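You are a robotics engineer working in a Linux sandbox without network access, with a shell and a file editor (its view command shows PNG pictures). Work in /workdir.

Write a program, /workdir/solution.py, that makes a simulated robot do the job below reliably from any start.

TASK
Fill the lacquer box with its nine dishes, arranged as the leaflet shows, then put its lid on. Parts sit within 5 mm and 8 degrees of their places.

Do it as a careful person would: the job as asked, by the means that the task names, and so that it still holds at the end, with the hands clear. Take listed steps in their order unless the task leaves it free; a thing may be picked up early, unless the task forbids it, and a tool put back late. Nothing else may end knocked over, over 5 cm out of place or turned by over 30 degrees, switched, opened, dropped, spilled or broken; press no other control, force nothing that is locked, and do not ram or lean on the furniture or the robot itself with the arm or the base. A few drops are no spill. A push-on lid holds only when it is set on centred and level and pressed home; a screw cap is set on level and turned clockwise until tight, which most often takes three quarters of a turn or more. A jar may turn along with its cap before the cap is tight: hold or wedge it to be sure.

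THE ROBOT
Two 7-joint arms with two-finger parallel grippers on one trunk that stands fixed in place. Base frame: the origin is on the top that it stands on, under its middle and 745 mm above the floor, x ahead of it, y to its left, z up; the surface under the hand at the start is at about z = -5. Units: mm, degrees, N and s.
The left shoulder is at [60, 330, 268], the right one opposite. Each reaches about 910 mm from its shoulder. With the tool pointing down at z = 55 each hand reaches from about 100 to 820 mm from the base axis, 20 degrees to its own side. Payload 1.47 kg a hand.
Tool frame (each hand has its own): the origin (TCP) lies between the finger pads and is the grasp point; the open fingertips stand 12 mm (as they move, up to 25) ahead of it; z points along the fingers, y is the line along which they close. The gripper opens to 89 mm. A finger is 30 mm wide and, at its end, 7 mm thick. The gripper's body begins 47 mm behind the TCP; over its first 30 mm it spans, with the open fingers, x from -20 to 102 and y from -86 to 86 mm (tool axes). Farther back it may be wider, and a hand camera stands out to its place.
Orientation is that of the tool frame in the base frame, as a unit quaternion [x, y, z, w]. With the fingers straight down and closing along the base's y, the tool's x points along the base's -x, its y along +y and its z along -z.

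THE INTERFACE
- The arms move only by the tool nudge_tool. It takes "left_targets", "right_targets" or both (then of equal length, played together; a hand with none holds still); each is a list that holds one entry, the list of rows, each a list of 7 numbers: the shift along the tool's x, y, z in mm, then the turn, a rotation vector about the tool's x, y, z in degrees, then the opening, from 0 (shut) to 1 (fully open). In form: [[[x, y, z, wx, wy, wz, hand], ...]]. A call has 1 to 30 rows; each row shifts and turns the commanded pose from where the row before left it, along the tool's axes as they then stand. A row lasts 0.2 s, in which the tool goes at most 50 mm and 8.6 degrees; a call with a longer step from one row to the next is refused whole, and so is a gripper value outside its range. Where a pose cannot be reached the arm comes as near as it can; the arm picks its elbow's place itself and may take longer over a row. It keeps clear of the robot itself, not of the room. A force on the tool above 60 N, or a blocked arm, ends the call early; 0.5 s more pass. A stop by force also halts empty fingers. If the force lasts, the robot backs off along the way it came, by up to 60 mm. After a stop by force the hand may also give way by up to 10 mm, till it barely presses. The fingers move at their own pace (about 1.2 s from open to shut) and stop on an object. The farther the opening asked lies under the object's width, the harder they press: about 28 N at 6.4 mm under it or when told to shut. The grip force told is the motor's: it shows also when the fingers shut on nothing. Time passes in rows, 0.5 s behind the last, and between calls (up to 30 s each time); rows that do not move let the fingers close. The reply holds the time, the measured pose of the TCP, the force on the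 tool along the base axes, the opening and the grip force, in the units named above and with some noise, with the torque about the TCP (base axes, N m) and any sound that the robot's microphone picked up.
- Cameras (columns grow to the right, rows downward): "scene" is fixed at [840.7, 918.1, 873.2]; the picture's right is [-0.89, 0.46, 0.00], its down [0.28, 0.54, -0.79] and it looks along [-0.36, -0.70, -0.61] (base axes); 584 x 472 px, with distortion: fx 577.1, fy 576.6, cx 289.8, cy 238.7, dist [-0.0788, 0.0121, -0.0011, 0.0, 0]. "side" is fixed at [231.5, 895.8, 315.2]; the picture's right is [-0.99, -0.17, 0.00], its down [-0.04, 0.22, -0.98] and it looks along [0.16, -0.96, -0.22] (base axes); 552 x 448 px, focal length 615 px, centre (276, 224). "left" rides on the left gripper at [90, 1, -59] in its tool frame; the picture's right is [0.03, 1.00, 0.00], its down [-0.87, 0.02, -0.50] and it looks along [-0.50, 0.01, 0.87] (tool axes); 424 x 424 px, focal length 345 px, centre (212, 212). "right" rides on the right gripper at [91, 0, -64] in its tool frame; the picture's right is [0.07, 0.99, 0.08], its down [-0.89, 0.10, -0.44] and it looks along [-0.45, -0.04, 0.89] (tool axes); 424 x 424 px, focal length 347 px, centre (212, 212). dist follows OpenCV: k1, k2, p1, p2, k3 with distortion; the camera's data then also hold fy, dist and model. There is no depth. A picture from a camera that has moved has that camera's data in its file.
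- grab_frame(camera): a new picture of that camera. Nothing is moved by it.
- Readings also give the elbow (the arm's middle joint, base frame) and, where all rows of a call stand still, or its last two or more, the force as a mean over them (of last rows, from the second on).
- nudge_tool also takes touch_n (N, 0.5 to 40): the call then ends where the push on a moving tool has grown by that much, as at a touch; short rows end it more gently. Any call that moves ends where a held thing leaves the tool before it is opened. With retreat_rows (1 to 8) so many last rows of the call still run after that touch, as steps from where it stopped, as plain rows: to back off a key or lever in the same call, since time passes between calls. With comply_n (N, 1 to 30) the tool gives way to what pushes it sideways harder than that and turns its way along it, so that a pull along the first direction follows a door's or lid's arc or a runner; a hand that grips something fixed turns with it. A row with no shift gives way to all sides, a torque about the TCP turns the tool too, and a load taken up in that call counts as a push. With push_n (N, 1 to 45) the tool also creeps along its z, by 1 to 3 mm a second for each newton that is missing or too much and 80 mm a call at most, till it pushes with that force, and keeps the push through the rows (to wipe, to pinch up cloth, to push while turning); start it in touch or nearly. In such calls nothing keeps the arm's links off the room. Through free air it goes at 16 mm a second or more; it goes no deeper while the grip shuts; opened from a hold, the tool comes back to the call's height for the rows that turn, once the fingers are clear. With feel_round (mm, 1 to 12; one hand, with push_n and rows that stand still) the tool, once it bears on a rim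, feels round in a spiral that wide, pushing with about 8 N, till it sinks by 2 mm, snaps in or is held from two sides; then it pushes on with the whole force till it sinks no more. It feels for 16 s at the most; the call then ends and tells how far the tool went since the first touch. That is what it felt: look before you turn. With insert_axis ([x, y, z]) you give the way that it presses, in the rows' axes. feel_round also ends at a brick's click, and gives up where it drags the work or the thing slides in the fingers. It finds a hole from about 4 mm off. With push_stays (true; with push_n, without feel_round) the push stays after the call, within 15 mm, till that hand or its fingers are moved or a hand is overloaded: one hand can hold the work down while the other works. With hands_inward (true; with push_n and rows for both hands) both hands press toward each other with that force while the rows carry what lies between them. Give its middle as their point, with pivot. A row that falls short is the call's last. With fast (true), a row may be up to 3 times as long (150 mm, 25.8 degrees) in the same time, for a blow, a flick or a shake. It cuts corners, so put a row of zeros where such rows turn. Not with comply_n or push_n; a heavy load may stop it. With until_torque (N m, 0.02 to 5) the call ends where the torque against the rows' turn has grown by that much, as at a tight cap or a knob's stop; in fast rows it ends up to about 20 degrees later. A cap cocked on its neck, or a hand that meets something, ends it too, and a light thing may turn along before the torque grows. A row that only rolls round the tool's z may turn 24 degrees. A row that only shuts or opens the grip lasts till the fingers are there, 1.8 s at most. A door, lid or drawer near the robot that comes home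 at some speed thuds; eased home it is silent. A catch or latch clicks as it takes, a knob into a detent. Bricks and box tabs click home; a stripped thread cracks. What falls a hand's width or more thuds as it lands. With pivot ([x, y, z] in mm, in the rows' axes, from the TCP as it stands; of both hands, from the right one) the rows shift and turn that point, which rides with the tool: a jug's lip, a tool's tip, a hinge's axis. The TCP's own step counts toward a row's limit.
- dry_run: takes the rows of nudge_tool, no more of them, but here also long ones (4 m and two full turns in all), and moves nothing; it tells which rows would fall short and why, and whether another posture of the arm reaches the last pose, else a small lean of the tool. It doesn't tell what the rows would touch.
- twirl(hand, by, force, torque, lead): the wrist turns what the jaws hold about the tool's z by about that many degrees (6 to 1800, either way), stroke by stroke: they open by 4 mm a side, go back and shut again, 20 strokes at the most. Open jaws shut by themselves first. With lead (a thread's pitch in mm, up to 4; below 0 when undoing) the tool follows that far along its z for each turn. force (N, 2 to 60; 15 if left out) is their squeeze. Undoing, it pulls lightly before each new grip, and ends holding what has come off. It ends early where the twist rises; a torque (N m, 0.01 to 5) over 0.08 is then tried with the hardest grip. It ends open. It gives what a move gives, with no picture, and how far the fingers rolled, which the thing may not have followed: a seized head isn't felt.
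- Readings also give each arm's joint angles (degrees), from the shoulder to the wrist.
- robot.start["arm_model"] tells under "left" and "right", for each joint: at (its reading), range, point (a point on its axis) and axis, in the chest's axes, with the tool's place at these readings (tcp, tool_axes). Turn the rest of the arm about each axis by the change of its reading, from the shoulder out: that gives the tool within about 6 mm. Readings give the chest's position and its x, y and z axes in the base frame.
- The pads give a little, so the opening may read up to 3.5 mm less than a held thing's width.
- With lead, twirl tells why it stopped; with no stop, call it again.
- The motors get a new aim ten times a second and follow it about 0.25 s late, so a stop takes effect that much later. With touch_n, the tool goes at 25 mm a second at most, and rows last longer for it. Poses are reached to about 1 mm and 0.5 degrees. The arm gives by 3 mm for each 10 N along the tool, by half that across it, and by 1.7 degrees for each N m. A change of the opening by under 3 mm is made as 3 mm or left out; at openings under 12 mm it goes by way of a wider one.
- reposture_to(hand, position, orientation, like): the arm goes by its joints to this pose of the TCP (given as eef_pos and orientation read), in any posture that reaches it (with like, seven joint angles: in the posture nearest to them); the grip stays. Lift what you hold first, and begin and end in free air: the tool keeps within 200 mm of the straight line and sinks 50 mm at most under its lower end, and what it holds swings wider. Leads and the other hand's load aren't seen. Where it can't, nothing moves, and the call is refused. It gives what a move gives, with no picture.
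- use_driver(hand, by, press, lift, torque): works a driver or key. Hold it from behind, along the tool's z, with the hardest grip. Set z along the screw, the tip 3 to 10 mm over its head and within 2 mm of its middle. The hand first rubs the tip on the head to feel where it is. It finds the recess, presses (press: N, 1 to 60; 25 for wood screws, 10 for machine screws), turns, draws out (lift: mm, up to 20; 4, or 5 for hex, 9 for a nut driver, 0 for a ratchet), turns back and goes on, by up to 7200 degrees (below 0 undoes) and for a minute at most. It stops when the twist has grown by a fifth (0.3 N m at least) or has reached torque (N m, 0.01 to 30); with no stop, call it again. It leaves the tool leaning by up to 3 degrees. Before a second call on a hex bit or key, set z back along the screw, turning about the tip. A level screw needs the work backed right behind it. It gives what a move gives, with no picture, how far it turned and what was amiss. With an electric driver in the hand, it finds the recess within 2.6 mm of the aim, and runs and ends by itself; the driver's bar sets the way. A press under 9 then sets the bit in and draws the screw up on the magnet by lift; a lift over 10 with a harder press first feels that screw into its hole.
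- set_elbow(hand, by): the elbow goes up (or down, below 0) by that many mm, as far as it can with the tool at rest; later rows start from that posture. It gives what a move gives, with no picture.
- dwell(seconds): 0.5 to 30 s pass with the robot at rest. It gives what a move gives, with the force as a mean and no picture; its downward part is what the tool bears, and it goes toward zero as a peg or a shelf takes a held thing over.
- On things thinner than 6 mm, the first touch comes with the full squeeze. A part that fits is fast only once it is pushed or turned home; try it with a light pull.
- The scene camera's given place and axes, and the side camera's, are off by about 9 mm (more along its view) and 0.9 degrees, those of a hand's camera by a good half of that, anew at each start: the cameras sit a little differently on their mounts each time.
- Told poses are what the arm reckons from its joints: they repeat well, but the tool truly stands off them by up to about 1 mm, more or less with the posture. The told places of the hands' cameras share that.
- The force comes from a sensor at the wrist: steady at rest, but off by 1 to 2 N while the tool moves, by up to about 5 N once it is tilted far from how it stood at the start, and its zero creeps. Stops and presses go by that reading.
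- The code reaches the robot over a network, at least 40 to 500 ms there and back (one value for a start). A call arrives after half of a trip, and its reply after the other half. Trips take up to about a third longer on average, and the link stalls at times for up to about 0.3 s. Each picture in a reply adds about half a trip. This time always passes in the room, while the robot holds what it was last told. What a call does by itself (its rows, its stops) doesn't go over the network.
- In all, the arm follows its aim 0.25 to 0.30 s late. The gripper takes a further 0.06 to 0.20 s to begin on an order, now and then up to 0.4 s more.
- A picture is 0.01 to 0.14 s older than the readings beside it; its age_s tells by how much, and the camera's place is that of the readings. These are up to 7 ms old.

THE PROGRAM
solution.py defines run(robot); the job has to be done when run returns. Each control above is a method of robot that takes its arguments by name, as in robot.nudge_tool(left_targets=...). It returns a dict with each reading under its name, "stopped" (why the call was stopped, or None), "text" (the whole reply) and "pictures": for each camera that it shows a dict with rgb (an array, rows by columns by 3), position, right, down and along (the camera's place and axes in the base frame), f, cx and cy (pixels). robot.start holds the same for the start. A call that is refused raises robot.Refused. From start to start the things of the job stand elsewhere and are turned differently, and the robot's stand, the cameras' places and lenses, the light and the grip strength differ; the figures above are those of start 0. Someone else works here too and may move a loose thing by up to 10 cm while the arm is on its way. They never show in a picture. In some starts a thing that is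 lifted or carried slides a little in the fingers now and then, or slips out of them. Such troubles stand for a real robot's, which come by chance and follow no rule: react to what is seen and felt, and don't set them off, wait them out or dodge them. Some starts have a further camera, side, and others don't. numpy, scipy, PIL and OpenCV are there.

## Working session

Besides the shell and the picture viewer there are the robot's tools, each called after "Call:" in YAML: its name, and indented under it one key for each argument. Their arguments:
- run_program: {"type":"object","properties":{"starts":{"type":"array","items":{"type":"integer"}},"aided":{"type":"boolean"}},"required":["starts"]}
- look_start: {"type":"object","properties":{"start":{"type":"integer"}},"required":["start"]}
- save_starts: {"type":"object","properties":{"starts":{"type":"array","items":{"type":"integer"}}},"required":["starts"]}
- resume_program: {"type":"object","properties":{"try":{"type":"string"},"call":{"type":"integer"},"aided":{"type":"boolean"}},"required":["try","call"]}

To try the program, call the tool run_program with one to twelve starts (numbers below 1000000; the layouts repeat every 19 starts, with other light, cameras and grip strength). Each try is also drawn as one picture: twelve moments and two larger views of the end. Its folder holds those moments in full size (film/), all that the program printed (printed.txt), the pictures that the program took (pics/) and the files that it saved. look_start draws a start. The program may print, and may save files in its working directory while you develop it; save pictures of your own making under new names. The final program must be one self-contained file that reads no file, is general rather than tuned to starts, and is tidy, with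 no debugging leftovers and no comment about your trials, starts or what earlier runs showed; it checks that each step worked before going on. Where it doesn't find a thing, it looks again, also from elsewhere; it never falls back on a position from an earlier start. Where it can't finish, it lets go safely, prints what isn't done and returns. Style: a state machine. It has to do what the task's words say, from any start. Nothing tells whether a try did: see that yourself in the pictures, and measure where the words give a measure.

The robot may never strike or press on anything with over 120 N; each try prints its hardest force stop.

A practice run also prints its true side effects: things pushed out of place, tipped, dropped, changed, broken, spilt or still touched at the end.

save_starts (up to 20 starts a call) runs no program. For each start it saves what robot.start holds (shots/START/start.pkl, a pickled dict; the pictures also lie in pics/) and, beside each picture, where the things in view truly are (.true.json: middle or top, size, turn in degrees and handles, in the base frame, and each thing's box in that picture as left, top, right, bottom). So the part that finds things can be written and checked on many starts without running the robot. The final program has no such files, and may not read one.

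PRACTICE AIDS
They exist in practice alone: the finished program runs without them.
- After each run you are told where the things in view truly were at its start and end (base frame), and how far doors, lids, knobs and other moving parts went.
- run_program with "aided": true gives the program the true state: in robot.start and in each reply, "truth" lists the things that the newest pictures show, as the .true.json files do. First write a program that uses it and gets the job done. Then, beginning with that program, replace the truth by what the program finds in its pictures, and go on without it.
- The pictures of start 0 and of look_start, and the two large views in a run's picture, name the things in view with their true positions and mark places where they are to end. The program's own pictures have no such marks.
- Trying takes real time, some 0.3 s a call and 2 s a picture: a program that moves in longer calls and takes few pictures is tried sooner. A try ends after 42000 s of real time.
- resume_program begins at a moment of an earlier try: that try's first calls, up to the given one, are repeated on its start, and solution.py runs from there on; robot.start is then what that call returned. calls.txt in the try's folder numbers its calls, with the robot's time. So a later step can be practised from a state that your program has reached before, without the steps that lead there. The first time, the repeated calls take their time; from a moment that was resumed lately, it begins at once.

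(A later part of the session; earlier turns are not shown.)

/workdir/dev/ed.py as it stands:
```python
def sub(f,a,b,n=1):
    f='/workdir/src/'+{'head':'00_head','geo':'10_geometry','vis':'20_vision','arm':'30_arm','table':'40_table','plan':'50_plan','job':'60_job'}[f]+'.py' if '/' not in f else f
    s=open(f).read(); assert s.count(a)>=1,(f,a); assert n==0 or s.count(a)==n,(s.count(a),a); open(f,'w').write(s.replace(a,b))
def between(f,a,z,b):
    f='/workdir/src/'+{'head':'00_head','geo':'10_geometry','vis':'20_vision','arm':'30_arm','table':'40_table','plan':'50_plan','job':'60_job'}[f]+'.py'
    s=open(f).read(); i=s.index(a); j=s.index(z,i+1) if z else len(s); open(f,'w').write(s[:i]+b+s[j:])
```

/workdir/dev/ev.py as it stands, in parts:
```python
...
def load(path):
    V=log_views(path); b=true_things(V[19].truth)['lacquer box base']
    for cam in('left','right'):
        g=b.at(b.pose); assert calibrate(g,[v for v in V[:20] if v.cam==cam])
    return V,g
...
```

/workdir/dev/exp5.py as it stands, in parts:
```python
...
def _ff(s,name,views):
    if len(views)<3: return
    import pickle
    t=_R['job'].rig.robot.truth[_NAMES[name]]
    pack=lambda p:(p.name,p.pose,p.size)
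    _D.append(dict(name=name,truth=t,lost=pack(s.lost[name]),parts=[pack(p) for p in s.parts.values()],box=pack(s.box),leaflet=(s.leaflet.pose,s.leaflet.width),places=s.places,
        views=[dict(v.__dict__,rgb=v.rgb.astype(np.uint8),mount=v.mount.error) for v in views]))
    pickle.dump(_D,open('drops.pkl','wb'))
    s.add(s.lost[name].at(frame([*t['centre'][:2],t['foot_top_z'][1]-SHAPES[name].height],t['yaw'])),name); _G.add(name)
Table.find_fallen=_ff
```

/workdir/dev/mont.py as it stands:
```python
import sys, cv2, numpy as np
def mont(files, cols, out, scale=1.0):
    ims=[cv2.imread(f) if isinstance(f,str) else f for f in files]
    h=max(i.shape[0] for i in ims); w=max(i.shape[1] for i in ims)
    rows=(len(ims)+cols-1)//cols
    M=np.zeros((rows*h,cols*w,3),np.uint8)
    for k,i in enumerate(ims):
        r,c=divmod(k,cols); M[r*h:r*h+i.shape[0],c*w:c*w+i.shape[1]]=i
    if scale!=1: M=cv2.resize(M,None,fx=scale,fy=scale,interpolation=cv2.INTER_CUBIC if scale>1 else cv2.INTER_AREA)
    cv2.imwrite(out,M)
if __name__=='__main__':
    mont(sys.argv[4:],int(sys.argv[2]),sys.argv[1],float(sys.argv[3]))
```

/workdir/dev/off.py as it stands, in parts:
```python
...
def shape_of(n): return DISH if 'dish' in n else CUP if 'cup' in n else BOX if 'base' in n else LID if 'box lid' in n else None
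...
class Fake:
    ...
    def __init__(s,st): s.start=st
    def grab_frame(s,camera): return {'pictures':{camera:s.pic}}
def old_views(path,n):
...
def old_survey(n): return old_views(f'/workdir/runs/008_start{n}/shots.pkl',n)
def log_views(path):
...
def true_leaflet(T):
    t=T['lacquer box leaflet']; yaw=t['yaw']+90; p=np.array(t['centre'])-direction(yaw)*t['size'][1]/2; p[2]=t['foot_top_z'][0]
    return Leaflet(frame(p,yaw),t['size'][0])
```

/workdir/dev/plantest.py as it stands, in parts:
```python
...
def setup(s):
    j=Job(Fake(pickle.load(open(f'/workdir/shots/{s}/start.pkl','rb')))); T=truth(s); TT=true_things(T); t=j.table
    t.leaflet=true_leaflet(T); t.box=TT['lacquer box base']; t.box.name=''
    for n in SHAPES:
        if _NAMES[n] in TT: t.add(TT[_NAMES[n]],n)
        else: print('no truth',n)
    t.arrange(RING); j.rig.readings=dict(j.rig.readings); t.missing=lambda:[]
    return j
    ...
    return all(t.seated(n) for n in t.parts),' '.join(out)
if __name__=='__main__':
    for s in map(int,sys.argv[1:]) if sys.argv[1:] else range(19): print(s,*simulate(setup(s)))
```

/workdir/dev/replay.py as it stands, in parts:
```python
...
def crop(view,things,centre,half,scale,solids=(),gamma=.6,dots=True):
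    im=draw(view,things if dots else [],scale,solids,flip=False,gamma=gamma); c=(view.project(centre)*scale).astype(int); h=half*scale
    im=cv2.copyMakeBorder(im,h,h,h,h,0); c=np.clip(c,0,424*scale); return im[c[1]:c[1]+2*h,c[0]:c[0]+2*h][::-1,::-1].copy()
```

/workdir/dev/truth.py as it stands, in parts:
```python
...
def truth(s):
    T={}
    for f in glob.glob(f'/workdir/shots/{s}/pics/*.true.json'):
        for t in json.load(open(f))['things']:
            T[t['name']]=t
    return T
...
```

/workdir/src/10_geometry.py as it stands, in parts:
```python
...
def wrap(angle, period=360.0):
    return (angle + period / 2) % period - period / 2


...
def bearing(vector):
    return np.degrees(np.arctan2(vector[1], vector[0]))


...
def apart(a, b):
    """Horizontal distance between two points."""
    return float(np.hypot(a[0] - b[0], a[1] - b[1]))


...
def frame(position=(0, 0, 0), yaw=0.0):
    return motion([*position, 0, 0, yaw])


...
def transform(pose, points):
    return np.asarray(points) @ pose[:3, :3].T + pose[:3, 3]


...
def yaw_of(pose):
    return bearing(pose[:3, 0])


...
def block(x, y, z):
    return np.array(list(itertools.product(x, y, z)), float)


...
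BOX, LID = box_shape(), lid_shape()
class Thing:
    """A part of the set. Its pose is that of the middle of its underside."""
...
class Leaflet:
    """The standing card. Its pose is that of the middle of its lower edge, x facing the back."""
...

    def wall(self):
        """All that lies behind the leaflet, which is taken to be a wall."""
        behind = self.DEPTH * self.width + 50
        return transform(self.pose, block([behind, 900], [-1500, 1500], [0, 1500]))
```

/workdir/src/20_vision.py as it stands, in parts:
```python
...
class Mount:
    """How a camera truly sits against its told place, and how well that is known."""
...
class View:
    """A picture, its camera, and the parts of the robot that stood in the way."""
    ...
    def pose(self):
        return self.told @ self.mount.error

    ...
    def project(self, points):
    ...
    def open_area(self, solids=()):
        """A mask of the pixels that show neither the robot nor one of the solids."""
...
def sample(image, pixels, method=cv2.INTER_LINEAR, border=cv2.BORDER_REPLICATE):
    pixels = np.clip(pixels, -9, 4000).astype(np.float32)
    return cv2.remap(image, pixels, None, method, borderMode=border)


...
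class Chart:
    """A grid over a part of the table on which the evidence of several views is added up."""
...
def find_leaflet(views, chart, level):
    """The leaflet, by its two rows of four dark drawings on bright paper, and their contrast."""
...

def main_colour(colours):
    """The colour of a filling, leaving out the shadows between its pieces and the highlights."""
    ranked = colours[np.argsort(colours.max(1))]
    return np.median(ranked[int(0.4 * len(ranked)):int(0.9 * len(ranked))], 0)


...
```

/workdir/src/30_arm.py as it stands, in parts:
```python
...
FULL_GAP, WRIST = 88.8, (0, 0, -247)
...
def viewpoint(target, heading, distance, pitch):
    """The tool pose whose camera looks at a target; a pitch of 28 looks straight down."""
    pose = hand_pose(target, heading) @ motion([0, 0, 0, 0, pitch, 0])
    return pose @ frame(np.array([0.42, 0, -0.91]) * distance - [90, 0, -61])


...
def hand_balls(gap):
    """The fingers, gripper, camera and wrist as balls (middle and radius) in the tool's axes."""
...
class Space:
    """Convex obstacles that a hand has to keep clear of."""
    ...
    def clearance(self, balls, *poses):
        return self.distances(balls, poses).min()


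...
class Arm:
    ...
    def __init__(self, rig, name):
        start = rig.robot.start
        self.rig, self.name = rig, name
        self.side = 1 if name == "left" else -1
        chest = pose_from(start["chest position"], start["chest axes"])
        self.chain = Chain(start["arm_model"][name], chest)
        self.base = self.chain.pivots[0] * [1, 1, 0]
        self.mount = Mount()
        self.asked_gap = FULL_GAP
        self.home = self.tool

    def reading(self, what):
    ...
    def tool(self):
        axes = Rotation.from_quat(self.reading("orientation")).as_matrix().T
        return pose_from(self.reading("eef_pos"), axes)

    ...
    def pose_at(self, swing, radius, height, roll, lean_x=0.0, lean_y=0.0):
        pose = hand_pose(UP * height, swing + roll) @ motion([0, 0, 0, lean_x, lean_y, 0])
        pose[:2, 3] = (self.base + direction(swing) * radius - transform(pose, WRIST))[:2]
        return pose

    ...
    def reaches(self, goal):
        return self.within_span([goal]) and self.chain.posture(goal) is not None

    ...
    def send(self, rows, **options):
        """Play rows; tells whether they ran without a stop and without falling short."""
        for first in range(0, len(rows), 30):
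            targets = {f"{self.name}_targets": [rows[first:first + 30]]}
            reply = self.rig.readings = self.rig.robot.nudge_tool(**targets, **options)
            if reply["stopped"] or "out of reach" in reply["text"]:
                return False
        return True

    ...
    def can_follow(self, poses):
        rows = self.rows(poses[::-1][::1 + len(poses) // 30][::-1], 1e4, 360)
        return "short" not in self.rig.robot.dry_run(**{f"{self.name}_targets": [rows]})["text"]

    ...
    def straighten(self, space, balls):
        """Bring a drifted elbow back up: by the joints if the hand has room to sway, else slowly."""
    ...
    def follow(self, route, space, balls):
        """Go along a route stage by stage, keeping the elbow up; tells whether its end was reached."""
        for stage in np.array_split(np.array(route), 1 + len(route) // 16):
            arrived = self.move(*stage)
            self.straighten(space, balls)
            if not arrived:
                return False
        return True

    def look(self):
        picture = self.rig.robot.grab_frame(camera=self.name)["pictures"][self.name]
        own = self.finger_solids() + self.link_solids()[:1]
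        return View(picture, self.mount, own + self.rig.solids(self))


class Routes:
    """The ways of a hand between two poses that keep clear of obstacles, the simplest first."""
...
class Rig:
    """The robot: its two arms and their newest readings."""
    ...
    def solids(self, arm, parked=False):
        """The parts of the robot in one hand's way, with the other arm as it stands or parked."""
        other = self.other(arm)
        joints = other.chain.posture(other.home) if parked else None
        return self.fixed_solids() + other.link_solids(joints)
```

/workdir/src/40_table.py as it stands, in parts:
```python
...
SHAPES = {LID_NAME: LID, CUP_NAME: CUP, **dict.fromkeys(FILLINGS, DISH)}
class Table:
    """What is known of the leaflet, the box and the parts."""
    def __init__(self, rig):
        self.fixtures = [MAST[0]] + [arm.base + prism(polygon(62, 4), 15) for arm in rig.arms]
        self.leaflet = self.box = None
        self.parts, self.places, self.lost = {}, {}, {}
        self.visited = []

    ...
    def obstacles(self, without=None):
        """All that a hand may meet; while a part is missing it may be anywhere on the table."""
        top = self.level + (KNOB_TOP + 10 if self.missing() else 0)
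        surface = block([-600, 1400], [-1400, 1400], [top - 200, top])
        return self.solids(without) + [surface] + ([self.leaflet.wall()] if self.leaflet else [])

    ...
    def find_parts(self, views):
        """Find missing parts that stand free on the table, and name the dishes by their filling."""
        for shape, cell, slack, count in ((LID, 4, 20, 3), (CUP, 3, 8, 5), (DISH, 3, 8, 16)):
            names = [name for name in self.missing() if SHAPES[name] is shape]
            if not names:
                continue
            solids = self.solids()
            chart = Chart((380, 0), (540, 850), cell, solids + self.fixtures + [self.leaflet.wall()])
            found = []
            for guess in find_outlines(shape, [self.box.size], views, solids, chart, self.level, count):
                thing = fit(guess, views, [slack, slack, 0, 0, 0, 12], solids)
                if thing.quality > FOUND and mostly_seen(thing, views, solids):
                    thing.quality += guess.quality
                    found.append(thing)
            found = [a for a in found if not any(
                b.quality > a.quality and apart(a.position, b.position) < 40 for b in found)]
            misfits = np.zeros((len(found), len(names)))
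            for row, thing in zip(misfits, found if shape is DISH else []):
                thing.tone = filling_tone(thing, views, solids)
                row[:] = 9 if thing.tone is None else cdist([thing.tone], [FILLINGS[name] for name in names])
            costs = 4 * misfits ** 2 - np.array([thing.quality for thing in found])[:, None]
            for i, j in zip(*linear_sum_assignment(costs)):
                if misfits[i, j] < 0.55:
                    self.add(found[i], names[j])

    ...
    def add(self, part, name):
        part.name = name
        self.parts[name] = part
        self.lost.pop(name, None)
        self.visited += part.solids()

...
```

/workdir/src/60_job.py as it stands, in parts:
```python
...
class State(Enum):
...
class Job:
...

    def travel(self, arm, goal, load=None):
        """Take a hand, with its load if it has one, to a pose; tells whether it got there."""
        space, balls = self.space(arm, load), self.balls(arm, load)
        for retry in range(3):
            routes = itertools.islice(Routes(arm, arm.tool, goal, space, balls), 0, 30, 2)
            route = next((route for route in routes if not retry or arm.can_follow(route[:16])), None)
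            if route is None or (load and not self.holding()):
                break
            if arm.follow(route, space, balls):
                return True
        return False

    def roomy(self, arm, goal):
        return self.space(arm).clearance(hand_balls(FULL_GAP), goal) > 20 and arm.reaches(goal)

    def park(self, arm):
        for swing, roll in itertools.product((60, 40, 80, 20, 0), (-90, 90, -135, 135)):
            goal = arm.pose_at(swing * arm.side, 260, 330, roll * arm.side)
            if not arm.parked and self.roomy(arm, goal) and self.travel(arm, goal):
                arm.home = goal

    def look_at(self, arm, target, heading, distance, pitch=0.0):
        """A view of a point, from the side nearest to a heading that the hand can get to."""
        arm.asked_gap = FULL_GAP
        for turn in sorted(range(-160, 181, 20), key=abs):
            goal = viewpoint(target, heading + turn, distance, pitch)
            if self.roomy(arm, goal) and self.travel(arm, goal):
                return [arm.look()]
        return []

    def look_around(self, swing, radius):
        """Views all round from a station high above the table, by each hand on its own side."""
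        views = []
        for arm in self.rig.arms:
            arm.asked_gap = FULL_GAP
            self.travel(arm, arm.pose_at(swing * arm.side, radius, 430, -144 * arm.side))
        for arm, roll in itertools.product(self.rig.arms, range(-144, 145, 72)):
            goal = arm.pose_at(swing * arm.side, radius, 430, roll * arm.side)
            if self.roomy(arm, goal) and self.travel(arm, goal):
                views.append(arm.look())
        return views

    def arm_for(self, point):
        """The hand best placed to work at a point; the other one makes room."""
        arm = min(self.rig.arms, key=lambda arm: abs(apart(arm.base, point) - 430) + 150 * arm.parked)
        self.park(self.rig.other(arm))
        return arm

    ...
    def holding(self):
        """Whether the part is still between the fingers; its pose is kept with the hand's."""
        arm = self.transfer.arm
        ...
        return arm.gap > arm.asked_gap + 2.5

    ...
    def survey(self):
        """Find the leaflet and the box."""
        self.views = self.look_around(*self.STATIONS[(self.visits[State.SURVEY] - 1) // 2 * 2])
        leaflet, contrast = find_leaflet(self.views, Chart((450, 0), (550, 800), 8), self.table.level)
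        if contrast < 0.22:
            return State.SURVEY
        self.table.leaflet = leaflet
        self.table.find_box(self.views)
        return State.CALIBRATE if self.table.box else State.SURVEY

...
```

View /workdir/view/scenes.png

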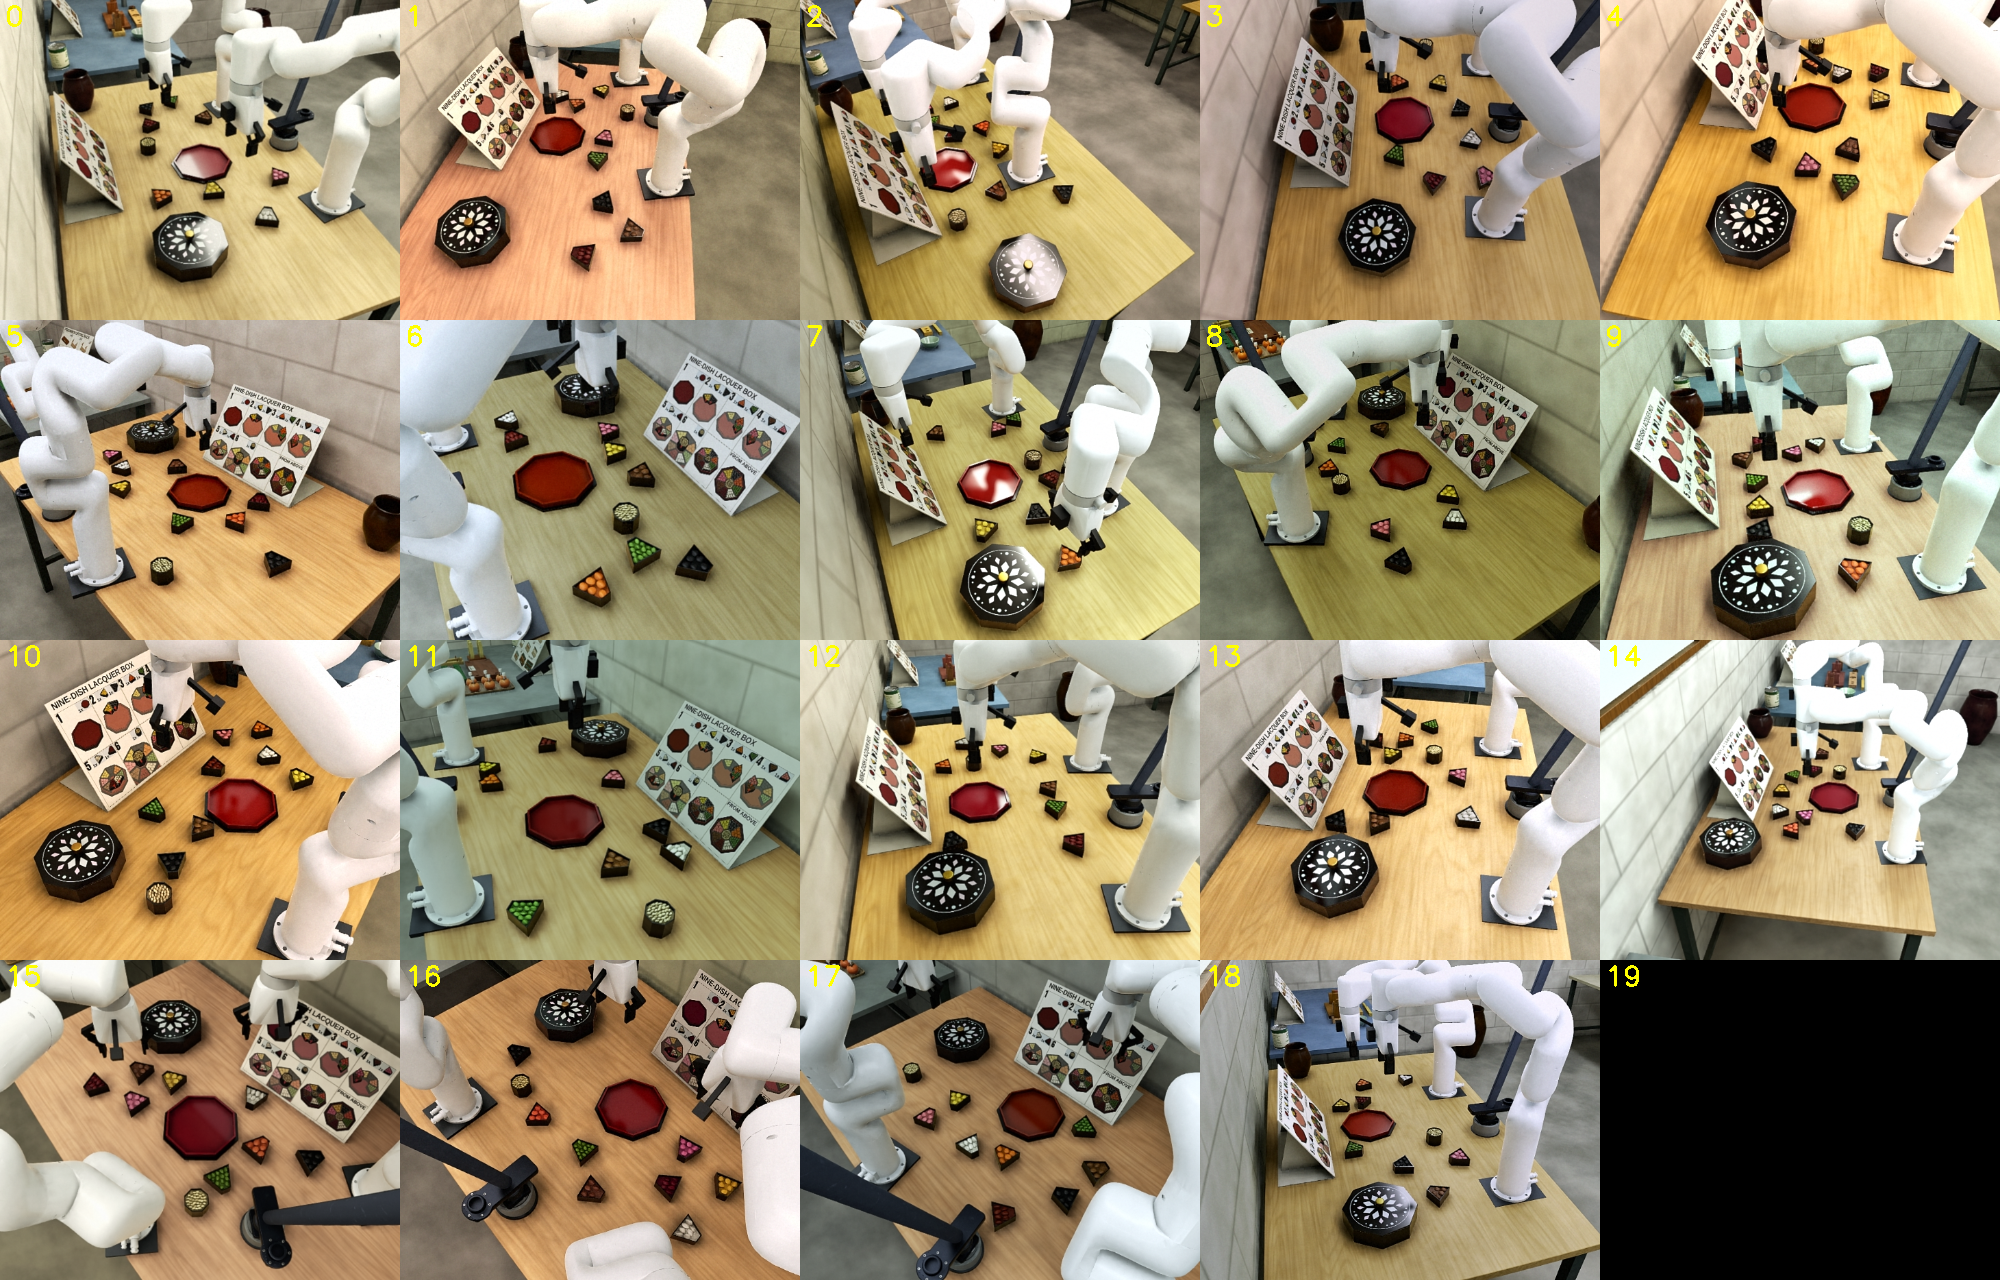

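```bash
cd /workdir/dev && cat > t.py <<'P'
from off import *
L=pickle.load(open('/workdir/runs/019_start53/log.pkl','rb'))
T={t['name']:t for t in L[0][2]['truth']}
lf=true_leaflet(T); sp=Space([lf.wall()]); rig=Rig(Fake(L[0][2]))
print(lf.pose[:3,0])
for i,(n,k,r) in enumerate(L):
    if isinstance(r,dict) and r.get('stopped') and 'limit' in r['stopped']:
        rig.readings=r; a=rig.arms[1]
        print(i,a.tool[:3,3],'clear',sp.clearance(hand_balls(88),a.tool).round(),r['stopped'][30:330])
P
python t.py
```

```text
[ 0.64 -0.77  0.  ]
266 [ 256.  -469.8  472.4] clear -4.0  the force on the tool passed its limit at 67 N (the readings are from after the stop); the commanded pose is now the measured one
269 [ 234.2 -513.4  460.2] clear -3.0  the force on the tool passed its limit at 72 N (the readings are from after the stop); the commanded pose is now the measured one
272 [ 227.5 -528.5  459. ] clear -5.0  the force on the tool passed its limit at 60 N (the readings are from after the stop); the commanded pose is now the measured one
290 [ 318.5 -473.4  448.6] clear -2.0  the force on the tool passed its limit at 68 N (the readings are from after the stop); the commanded pose is now the measured one
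292 [ 341.9 -463.1  452.9] clear -7.0  the force on the tool passed its limit at 81 N (the readings are from after the stop); the commanded pose is now the measured one
294 [ 365.6 -452.2  455.8] clear -11.0  the force on the tool passed its limit at 73 N (the readings are from after the stop); the commanded pose is now the measured one
309 [ 359.  -447.   507.6] clear -4.0  the force on the tool passed its limit at 65 N (the readings are from after the stop); the commanded pose is now the measured one
311 [ 352.1 -441.   510.2] clear 1.0  the force on the tool passed its limit at 74 N (the readings are from after the stop); the commanded pose is now the measured one
```

```bash
cd /workdir/dev && python - <<'P'
from ed import *
between('geo','\n    def wall(self):',None,'')
sub('vis','''def main_colour(colours):''','''def find_wall(leaflet, views):
    """The wall behind the leaflet, as a solid that begins where the table's colour ends."""
    turns, depths = np.arange(-24, 25, 1.5), leaflet.DEPTH * leaflet.width + np.arange(0, 200, 8)
    poses = [leaflet.pose @ frame([depth, 0, 0], turn) for depth in depths for turn in turns]
    strips = np.array([transform(pose, block([-12, 12], range(-700, 701, 20), [0]))
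                       for pose in poses])
    contrast = 0.0
    for view in views:
        pixels = view.project(strips)
        seen = sample(view.open_area(leaflet.solids()), pixels, border=cv2.BORDER_CONSTANT)
        colours = np.log(sample(cv2.GaussianBlur(view.rgb, (0, 0), 2), pixels) + 20)
        near, far = np.hsplit(2 * colours[..., 0] - 1.5 * colours[..., 2], 2)
        contrast += (np.clip(near - far, -0.5, 0.5) * np.minimum(*np.hsplit(seen, 2))).sum(1)
    return transform(poses[contrast.argmax()], block([0, 700], [-1500, 1500], [0, 1500]))


def main_colour(colours):''')
P
ls ../runs | tr '\n' ' '; cat > t.py <<'P'
from off import *
ims=[]; done=set()
runs=sorted(glob.glob('/workdir/runs/01[3-9]*/log.pkl'))[::-1]
for r in runs+sorted(glob.glob('/workdir/runs/008*/shots.pkl')):
    name=r.split('/')[-2]; n=int(name.split('start')[1]); s=n%19
    if s in done or name[:3] in('017','018'): continue
    V=(log_views(name) if 'log' in r else old_survey(n))[:10]
    if len(V)<10: continue
    done.add(s)
    lf,c=find_leaflet(V,Chart((450,0),(550,800),8),-5); t0=time.time(); w=find_wall(lf,V); dt=time.time()-t0
    a,b=w[0],w[2]; loc=transform(np.linalg.inv(lf.pose),(a+b)/2)
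    print(s,name,round(loc[0]-lf.DEPTH*lf.width),round(wrap(bearing(b-a)-90-yaw_of(lf.pose))),round(bearing(b-a)-90),round(dt,2))
    st=pickle.load(open(f'/workdir/shots/{s}/start.pkl','rb')); v=View(st['pictures']['scene'],Mount(),[])
    im=v.rgb[...,::-1].astype(np.uint8).copy()
    for p in v.project(np.linspace(a,b,150)[30:120]): cv2.circle(im,tuple(p.astype(int)),2,(255,0,0),-1)
    im=cv2.resize(im,(400,320)); cv2.putText(im,str(s),(5,25),0,0.9,(0,255,255),2); ims.append(im)
while len(ims)%5: ims.append(ims[0]*0)
cv2.imwrite('/workdir/view/walls.png',np.vstack([np.hstack(ims[i:i+5]) for i in range(0,len(ims),5)]))
P
python t.py
```

```text
002_start0 003_start0 004_start0 005_start13 006_start13 007_start13 008_start1 008_start11 008_start14 008_start15 008_start16 008_start17 008_start18 008_start2 008_start3 008_start5 008_start7 008_start8 009_start13 010_start32 011_start21 011_start27 011_start34 012_start32 013_start38 013_start39 013_start40 013_start41 013_start42 013_start43 013_start44 013_start45 014_start10 015_start39 015_start40 015_start41 015_start43 015_start45 015_start46 016_start21 016_start41 016_start45 016_start46 017_start46 018_start46 019_start47 019_start48 019_start49 019_start50 019_start52 019_start53 15 019_start53 72 -9 -57 0.13
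14 019_start52 8 0 -9 0.12
12 019_start50 16 0 15 0.13
11 019_start49 16 -6 9 0.12
10 019_start48 24 0 -12 0.13
9 019_start47 16 -2 2 0.13
8 016_start46 24 3 30 0.12
7 016_start45 32 -3 -6 0.13
3 016_start41 48 2 8 0.13
2 016_start21 64 -2 8 0.12
5 015_start43 16 0 15 0.12
1 015_start39 64 3 -15 0.12
6 013_start44 32 -4 2 0.12
4 013_start42 48 0 6 0.12
0 013_start38 8 2 -7 0.13
16 008_start16 40 2 -4 0.13
17 008_start17 40 -4 -14 0.13
18 008_start18 40 -2 2 0.12
```

View /workdir/view/walls.png

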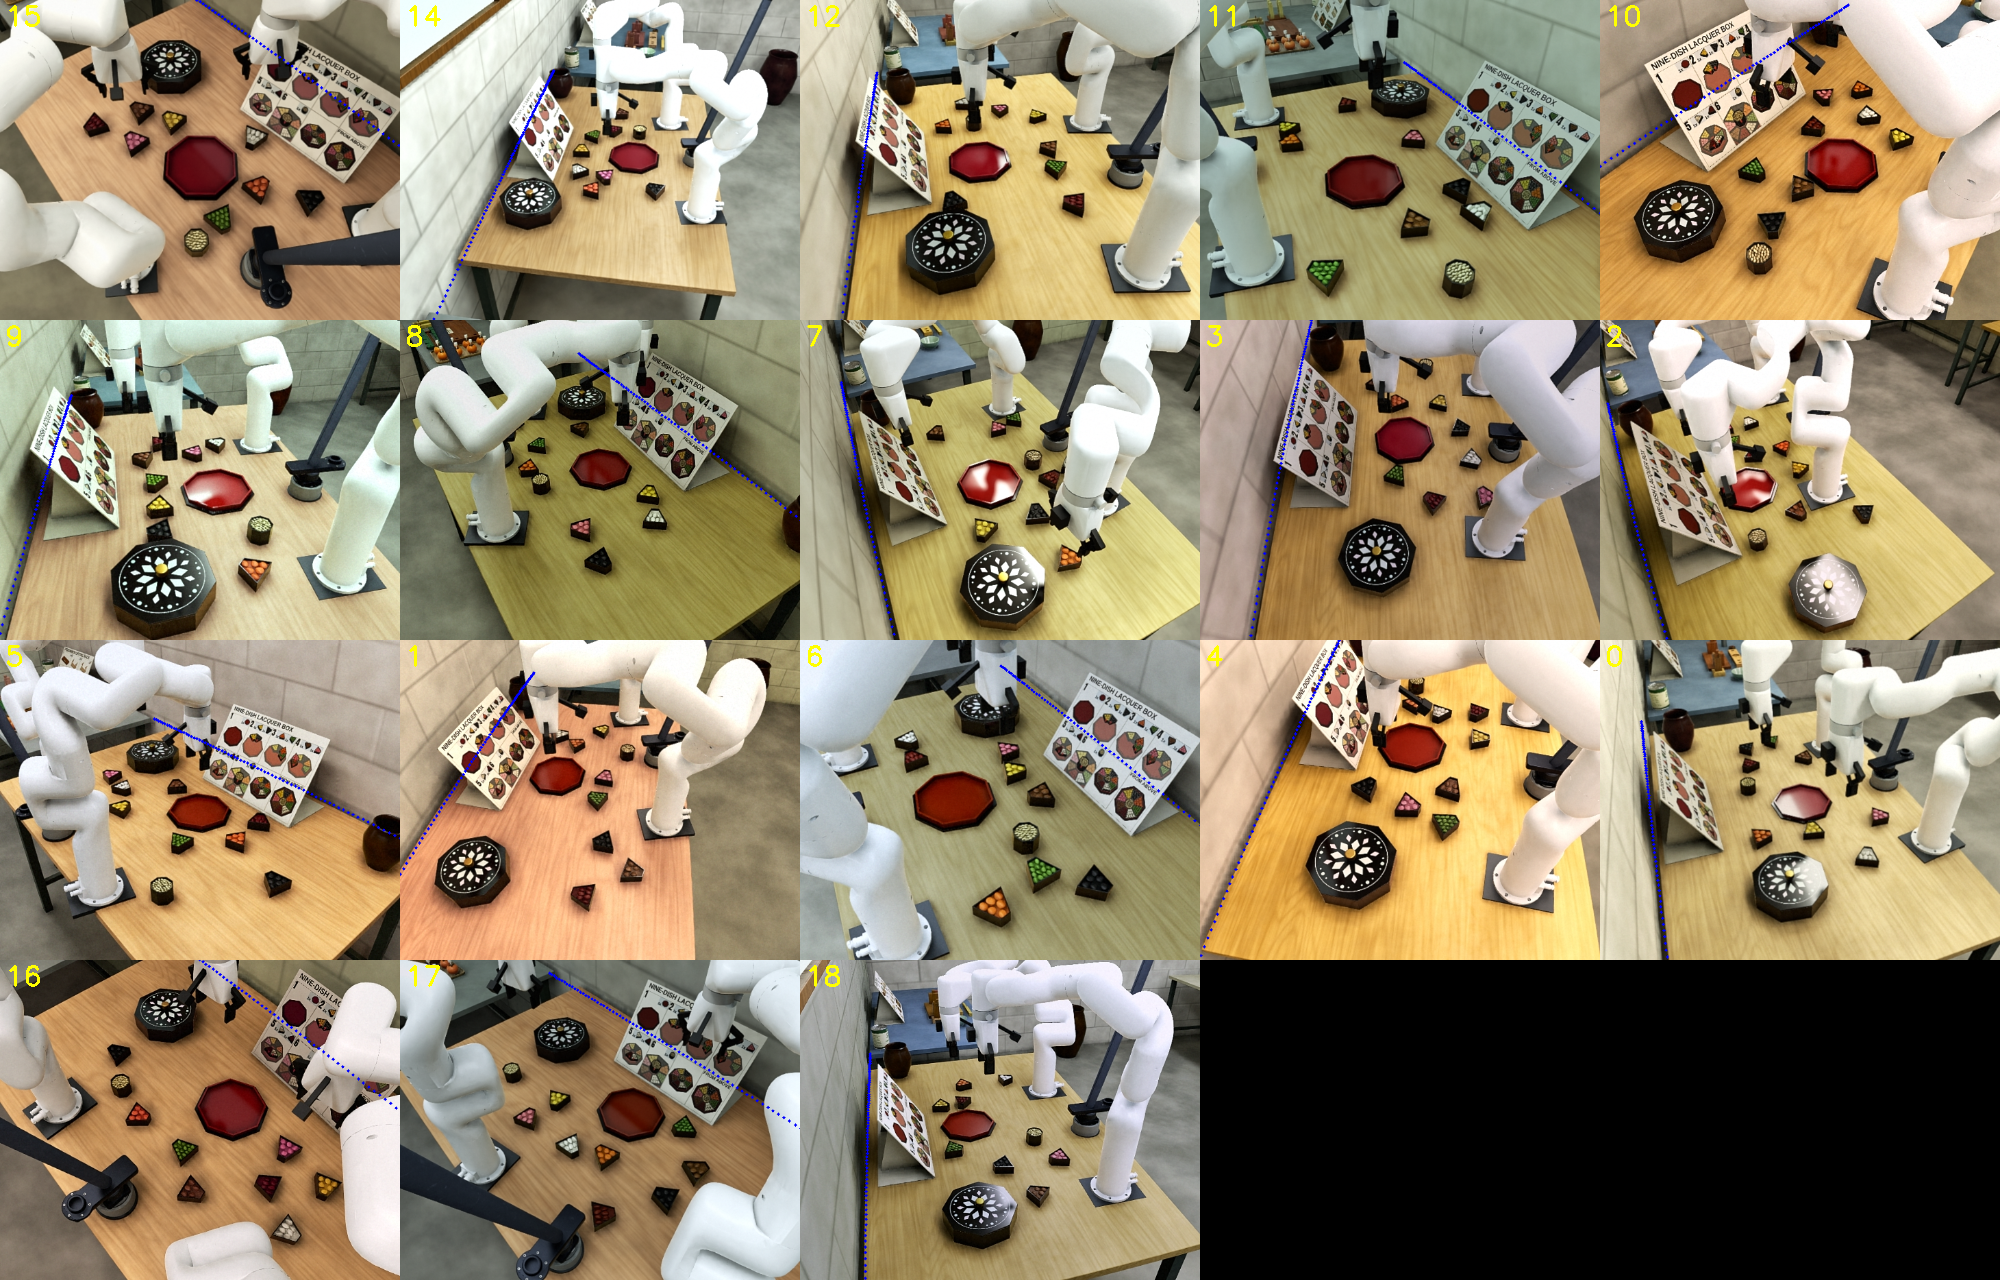

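```bash
cd /workdir/dev && cat > t.py <<'P'
from off import *
done={}
runs=sorted(glob.glob('/workdir/runs/0[01][0-9]*/log.pkl'))[::-1]
for r in runs+sorted(glob.glob('/workdir/runs/008*/shots.pkl')):
    name=r.split('/')[-2]; n=int(name.split('start')[1]); s=n%19
    if s in done or name[:3] in('017','018'): continue
    try: V=(log_views(name) if 'log' in r else old_survey(n))[:10]
    except Exception as e: continue
    if len(V)<10: continue
    lf,c=find_leaflet(V,Chart((450,0),(550,800),8),-5); w=find_wall(lf,V)
    T={}
    for v in V: T.update(v.truth if isinstance(v.truth,dict) else {t['name']:t for t in v.truth})
    done[s]=dict(wall=w,T=T)
    oth=[(k,t) for k,t in T.items() if not shape_of(k) and 'leaflet' not in k]
    print(s,[(k,np.round(t['centre']).astype(int).tolist(),round(min(apart(t['centre'],u['centre']) for m,u in T.items() if shape_of(m)))) for k,t in oth])
pickle.dump(done,open('walls.pkl','wb'))
P
python t.py
```

```text
15 []
14 []
12 []
11 []
10 []
9 []
8 []
7 []
3 [('shed crock', [701, -417, 74], 251)]
2 []
5 []
1 []
6 []
4 [('shed crock', [749, -628, 68], 363)]
0 []
13 []
16 []
17 []
18 []
```

```bash
cd /workdir/dev && python - <<'P'
from off import *
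for s in (2,3,13,17,18):
    T=truth(s); c=T['shed crock']['centre']; print(s,sorted(round(apart(c,u['centre'])) for m,u in T.items() if shape_of(m))[:3])
P
python - <<'P'
import sys; sys.path.insert(0,'/workdir/dev')
from ed import *
sub('table','''        self.leaflet = self.box = None
''','''        self.leaflet = self.wall = self.box = None
''')
sub('table','([self.leaflet.wall()] if self.leaflet else [])','([self.wall] if self.leaflet else [])')
sub('table','[self.leaflet.wall()])','[self.wall])')
sub('job','''        self.table.leaflet = leaflet
''','''        self.table.leaflet, self.table.wall = leaflet, find_wall(leaflet, self.views)
''')
sub('/workdir/dev/plantest.py',"t.leaflet=true_leaflet(T);","t.leaflet=true_leaflet(T); t.wall=pickle.load(open('/workdir/dev/walls.pkl','rb'))[s%19]['wall'];")
between('job','    def travel(self','    def arm_for(','''    def travel(self, arm, goal, load=None):
        """Take a hand, with its load if it has one, to a pose; tells whether it got there."""
        space, balls = self.space(arm, load), self.balls(arm, load)
        for retry in range(3):
            routes = itertools.islice(Routes(arm, arm.tool, goal, space, balls), 0, 30, 2)
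            route = next((route for route in routes if not retry or arm.can_follow(route[:16])), None)
            if route is None or (load and not self.holding()):
                break
            if arm.follow(route, space, balls):
                return True
            if arm.stopped:
                break
        return False

    def visit(self, arm, goal):
        """Take an open hand to a pose if there is room for it; tells whether it got there."""
        if self.space(arm).clearance(hand_balls(FULL_GAP), goal) < 20 or not arm.reaches(goal):
            return False
        arm.asked_gap = FULL_GAP
        return self.travel(arm, goal)

    def park(self, arm):
        for swing, roll in itertools.product((60, 40, 80, 20, 0), (-90, 90, -135, 135)):
            goal = arm.pose_at(swing * arm.side, 260, 330, roll * arm.side)
            if not arm.parked and self.visit(arm, goal):
                arm.home = goal

    def look_at(self, arm, target, heading, distance, pitch=0.0):
        """A view of a point, from the side nearest to a heading that the hand can get to."""
        for turn in sorted(range(-160, 181, 20), key=abs):
            if self.visit(arm, viewpoint(target, heading + turn, distance, pitch)):
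                return [arm.look()]
        return []

    def look_around(self, swing, radius):
        """Views all round from a station high above the table, by each hand on its own side."""
        def turned(arm, roll):
            return self.visit(arm, arm.pose_at(swing * arm.side, radius, 430, roll * arm.side))

        for arm in self.rig.arms:
            turned(arm, -144)
        return [arm.look() for arm in self.rig.arms for roll in range(-144, 145, 72)
                if turned(arm, roll)]

''')
P
```

```text
2 [374, 424, 475]
3 [251, 384, 410]
13 [308, 378, 404]
17 [316, 351, 435]
18 [344, 410, 440]
```

```bash
cd /workdir/dev && python - <<'P'
from ed import *
sub('arm','''        self.home = self.tool
''','''        self.home, self.stopped = self.tool, False
''')
sub('arm','''            if reply["stopped"] or "out of reach" in reply["text"]:''','''            self.stopped = bool(reply["stopped"])
            if self.stopped or "out of reach" in reply["text"]:''')
sub('arm','''            self.straighten(space, balls)
            if not arrived:''','''            if not self.stopped:
                self.straighten(space, balls)
            if not arrived:''')
sub('job','self.look_around(*self.STATIONS[(self.visits[State.SURVEY] - 1) // 2 * 2])','self.look_around(-29 if self.visits[State.SURVEY] < 3 else 0, 265)')
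P
cat > drops.py <<'P'
from replay import *
def load_drops(pat='0*'):
    out=[]
    for f in sorted(glob.glob(f'/workdir/runs/{pat}/drops.pkl')):
        n=int(f.split('start')[1].split('/')[0]); st=pickle.load(open(f'/workdir/shots/{n%19}/start.pkl','rb'))
        for i,d in enumerate(pickle.load(open(f,'rb'))):
            t=Table(Rig(Fake(st))); t.leaflet=Leaflet(*d['leaflet']); t.wall=pickle.load(open('/workdir/dev/walls.pkl','rb'))[n%19]['wall']
            t.box=Thing(BOX,*d['box'][1:]); t.places=d['places']
            for nm,p,k in d['parts']: t.add(Thing(SHAPES[nm],p,k),nm)
            nm,p,k=d['lost']; t.lost[nm]=Thing(SHAPES[nm],p,k,nm); V=[]
            for x in d['views']:
                v=View.__new__(View); v.__dict__.update(x); v.rgb=x['rgb'].astype(np.float32); v.mount=Mount(); v.mount.error=x['mount']; v.mount.calibrated=True; V.append(v)
            out.append((f'{n}.{i}',t,nm,V,d['truth']))
    return out
if __name__=='__main__':
    D=load_drops(); ims=[]
    for tag,t,nm,V,T in D:
        print(tag,nm,'tilt',T['tilt'],'z',np.array(T['foot_top_z'])-t.level,'r',round(apart(T['centre'],t.box.position)),'from lost',round(apart(T['centre'],t.lost[nm].position)),'dyaw',round(wrap(T['yaw']-yaw_of(t.lost[nm].pose))))
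        im=np.hstack([crop(v,[],np.array(T['centre']),55,2,dots=False) for v in V]); cv2.putText(im,tag,(3,18),0,.6,(255,255,0),2); ims.append(im)
    print(T)
    while len(ims)%3: ims.append(ims[0]*0)
    cv2.imwrite('/workdir/view/drops.png',np.vstack([np.hstack(ims[i:i+3]) for i in range(0,len(ims),3)]))
P
python drops.py
```

```text
47.0 apricot dish tilt 0 z [44.94 78.94] r 65 from lost 58 dyaw 0
47.1 ginkgo dish tilt 90 z [-22.06  73.94] r 142 from lost 101 dyaw -32
47.2 berry dish tilt 30 z [ 0.94 61.94] r 128 from lost 49 dyaw 6
48.0 berry dish tilt 0 z [36.36 66.36] r 61 from lost 49 dyaw 16
48.1 walnut dish tilt 90 z [-1.64 54.36] r 141 from lost 89 dyaw 11
48.2 rice dish tilt 0 z [ 6.36 36.36] r 36 from lost 32 dyaw 6
49.0 ginkgo dish tilt 90 z [-13.98  78.02] r 45 from lost 63 dyaw -66
49.1 ginkgo dish tilt 90 z [-13.98  78.02] r 45 from lost 0 dyaw 0
49.2 ginkgo dish tilt 90 z [-13.98  78.02] r 45 from lost 0 dyaw 0
49.3 ginkgo dish tilt 90 z [-13.98  78.02] r 45 from lost 0 dyaw 0
49.4 ginkgo dish tilt 90 z [-13.98  78.02] r 45 from lost 0 dyaw 0
49.5 ginkgo dish tilt 90 z [-13.98  78.02] r 45 from lost 0 dyaw 0
49.6 ginkgo dish tilt 90 z [-13.98  78.02] r 45 from lost 0 dyaw 0
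49.7 ginkgo dish tilt 90 z [-13.98  78.02] r 45 from lost 0 dyaw 0
49.8 ginkgo dish tilt 90 z [-13.98  78.02] r 45 from lost 0 dyaw 0
49.9 ginkgo dish tilt 90 z [-13.98  78.02] r 45 from lost 0 dyaw 0
50.0 pollen dish tilt 0 z [ 8.97 39.97] r 24 from lost 62 dyaw 29
52.0 berry dish tilt 0 z [ 7.61 41.61] r 55 from lost 86 dyaw 29
{'name': 'berry sweet dish', 'centre': [218.0, -46.0, 24.0], 'size': [62.0, 76.0, 34.0], 'yaw': 109.0, 'tilt': 0, 'foot_top_z': [7.0, 41.0]}
```

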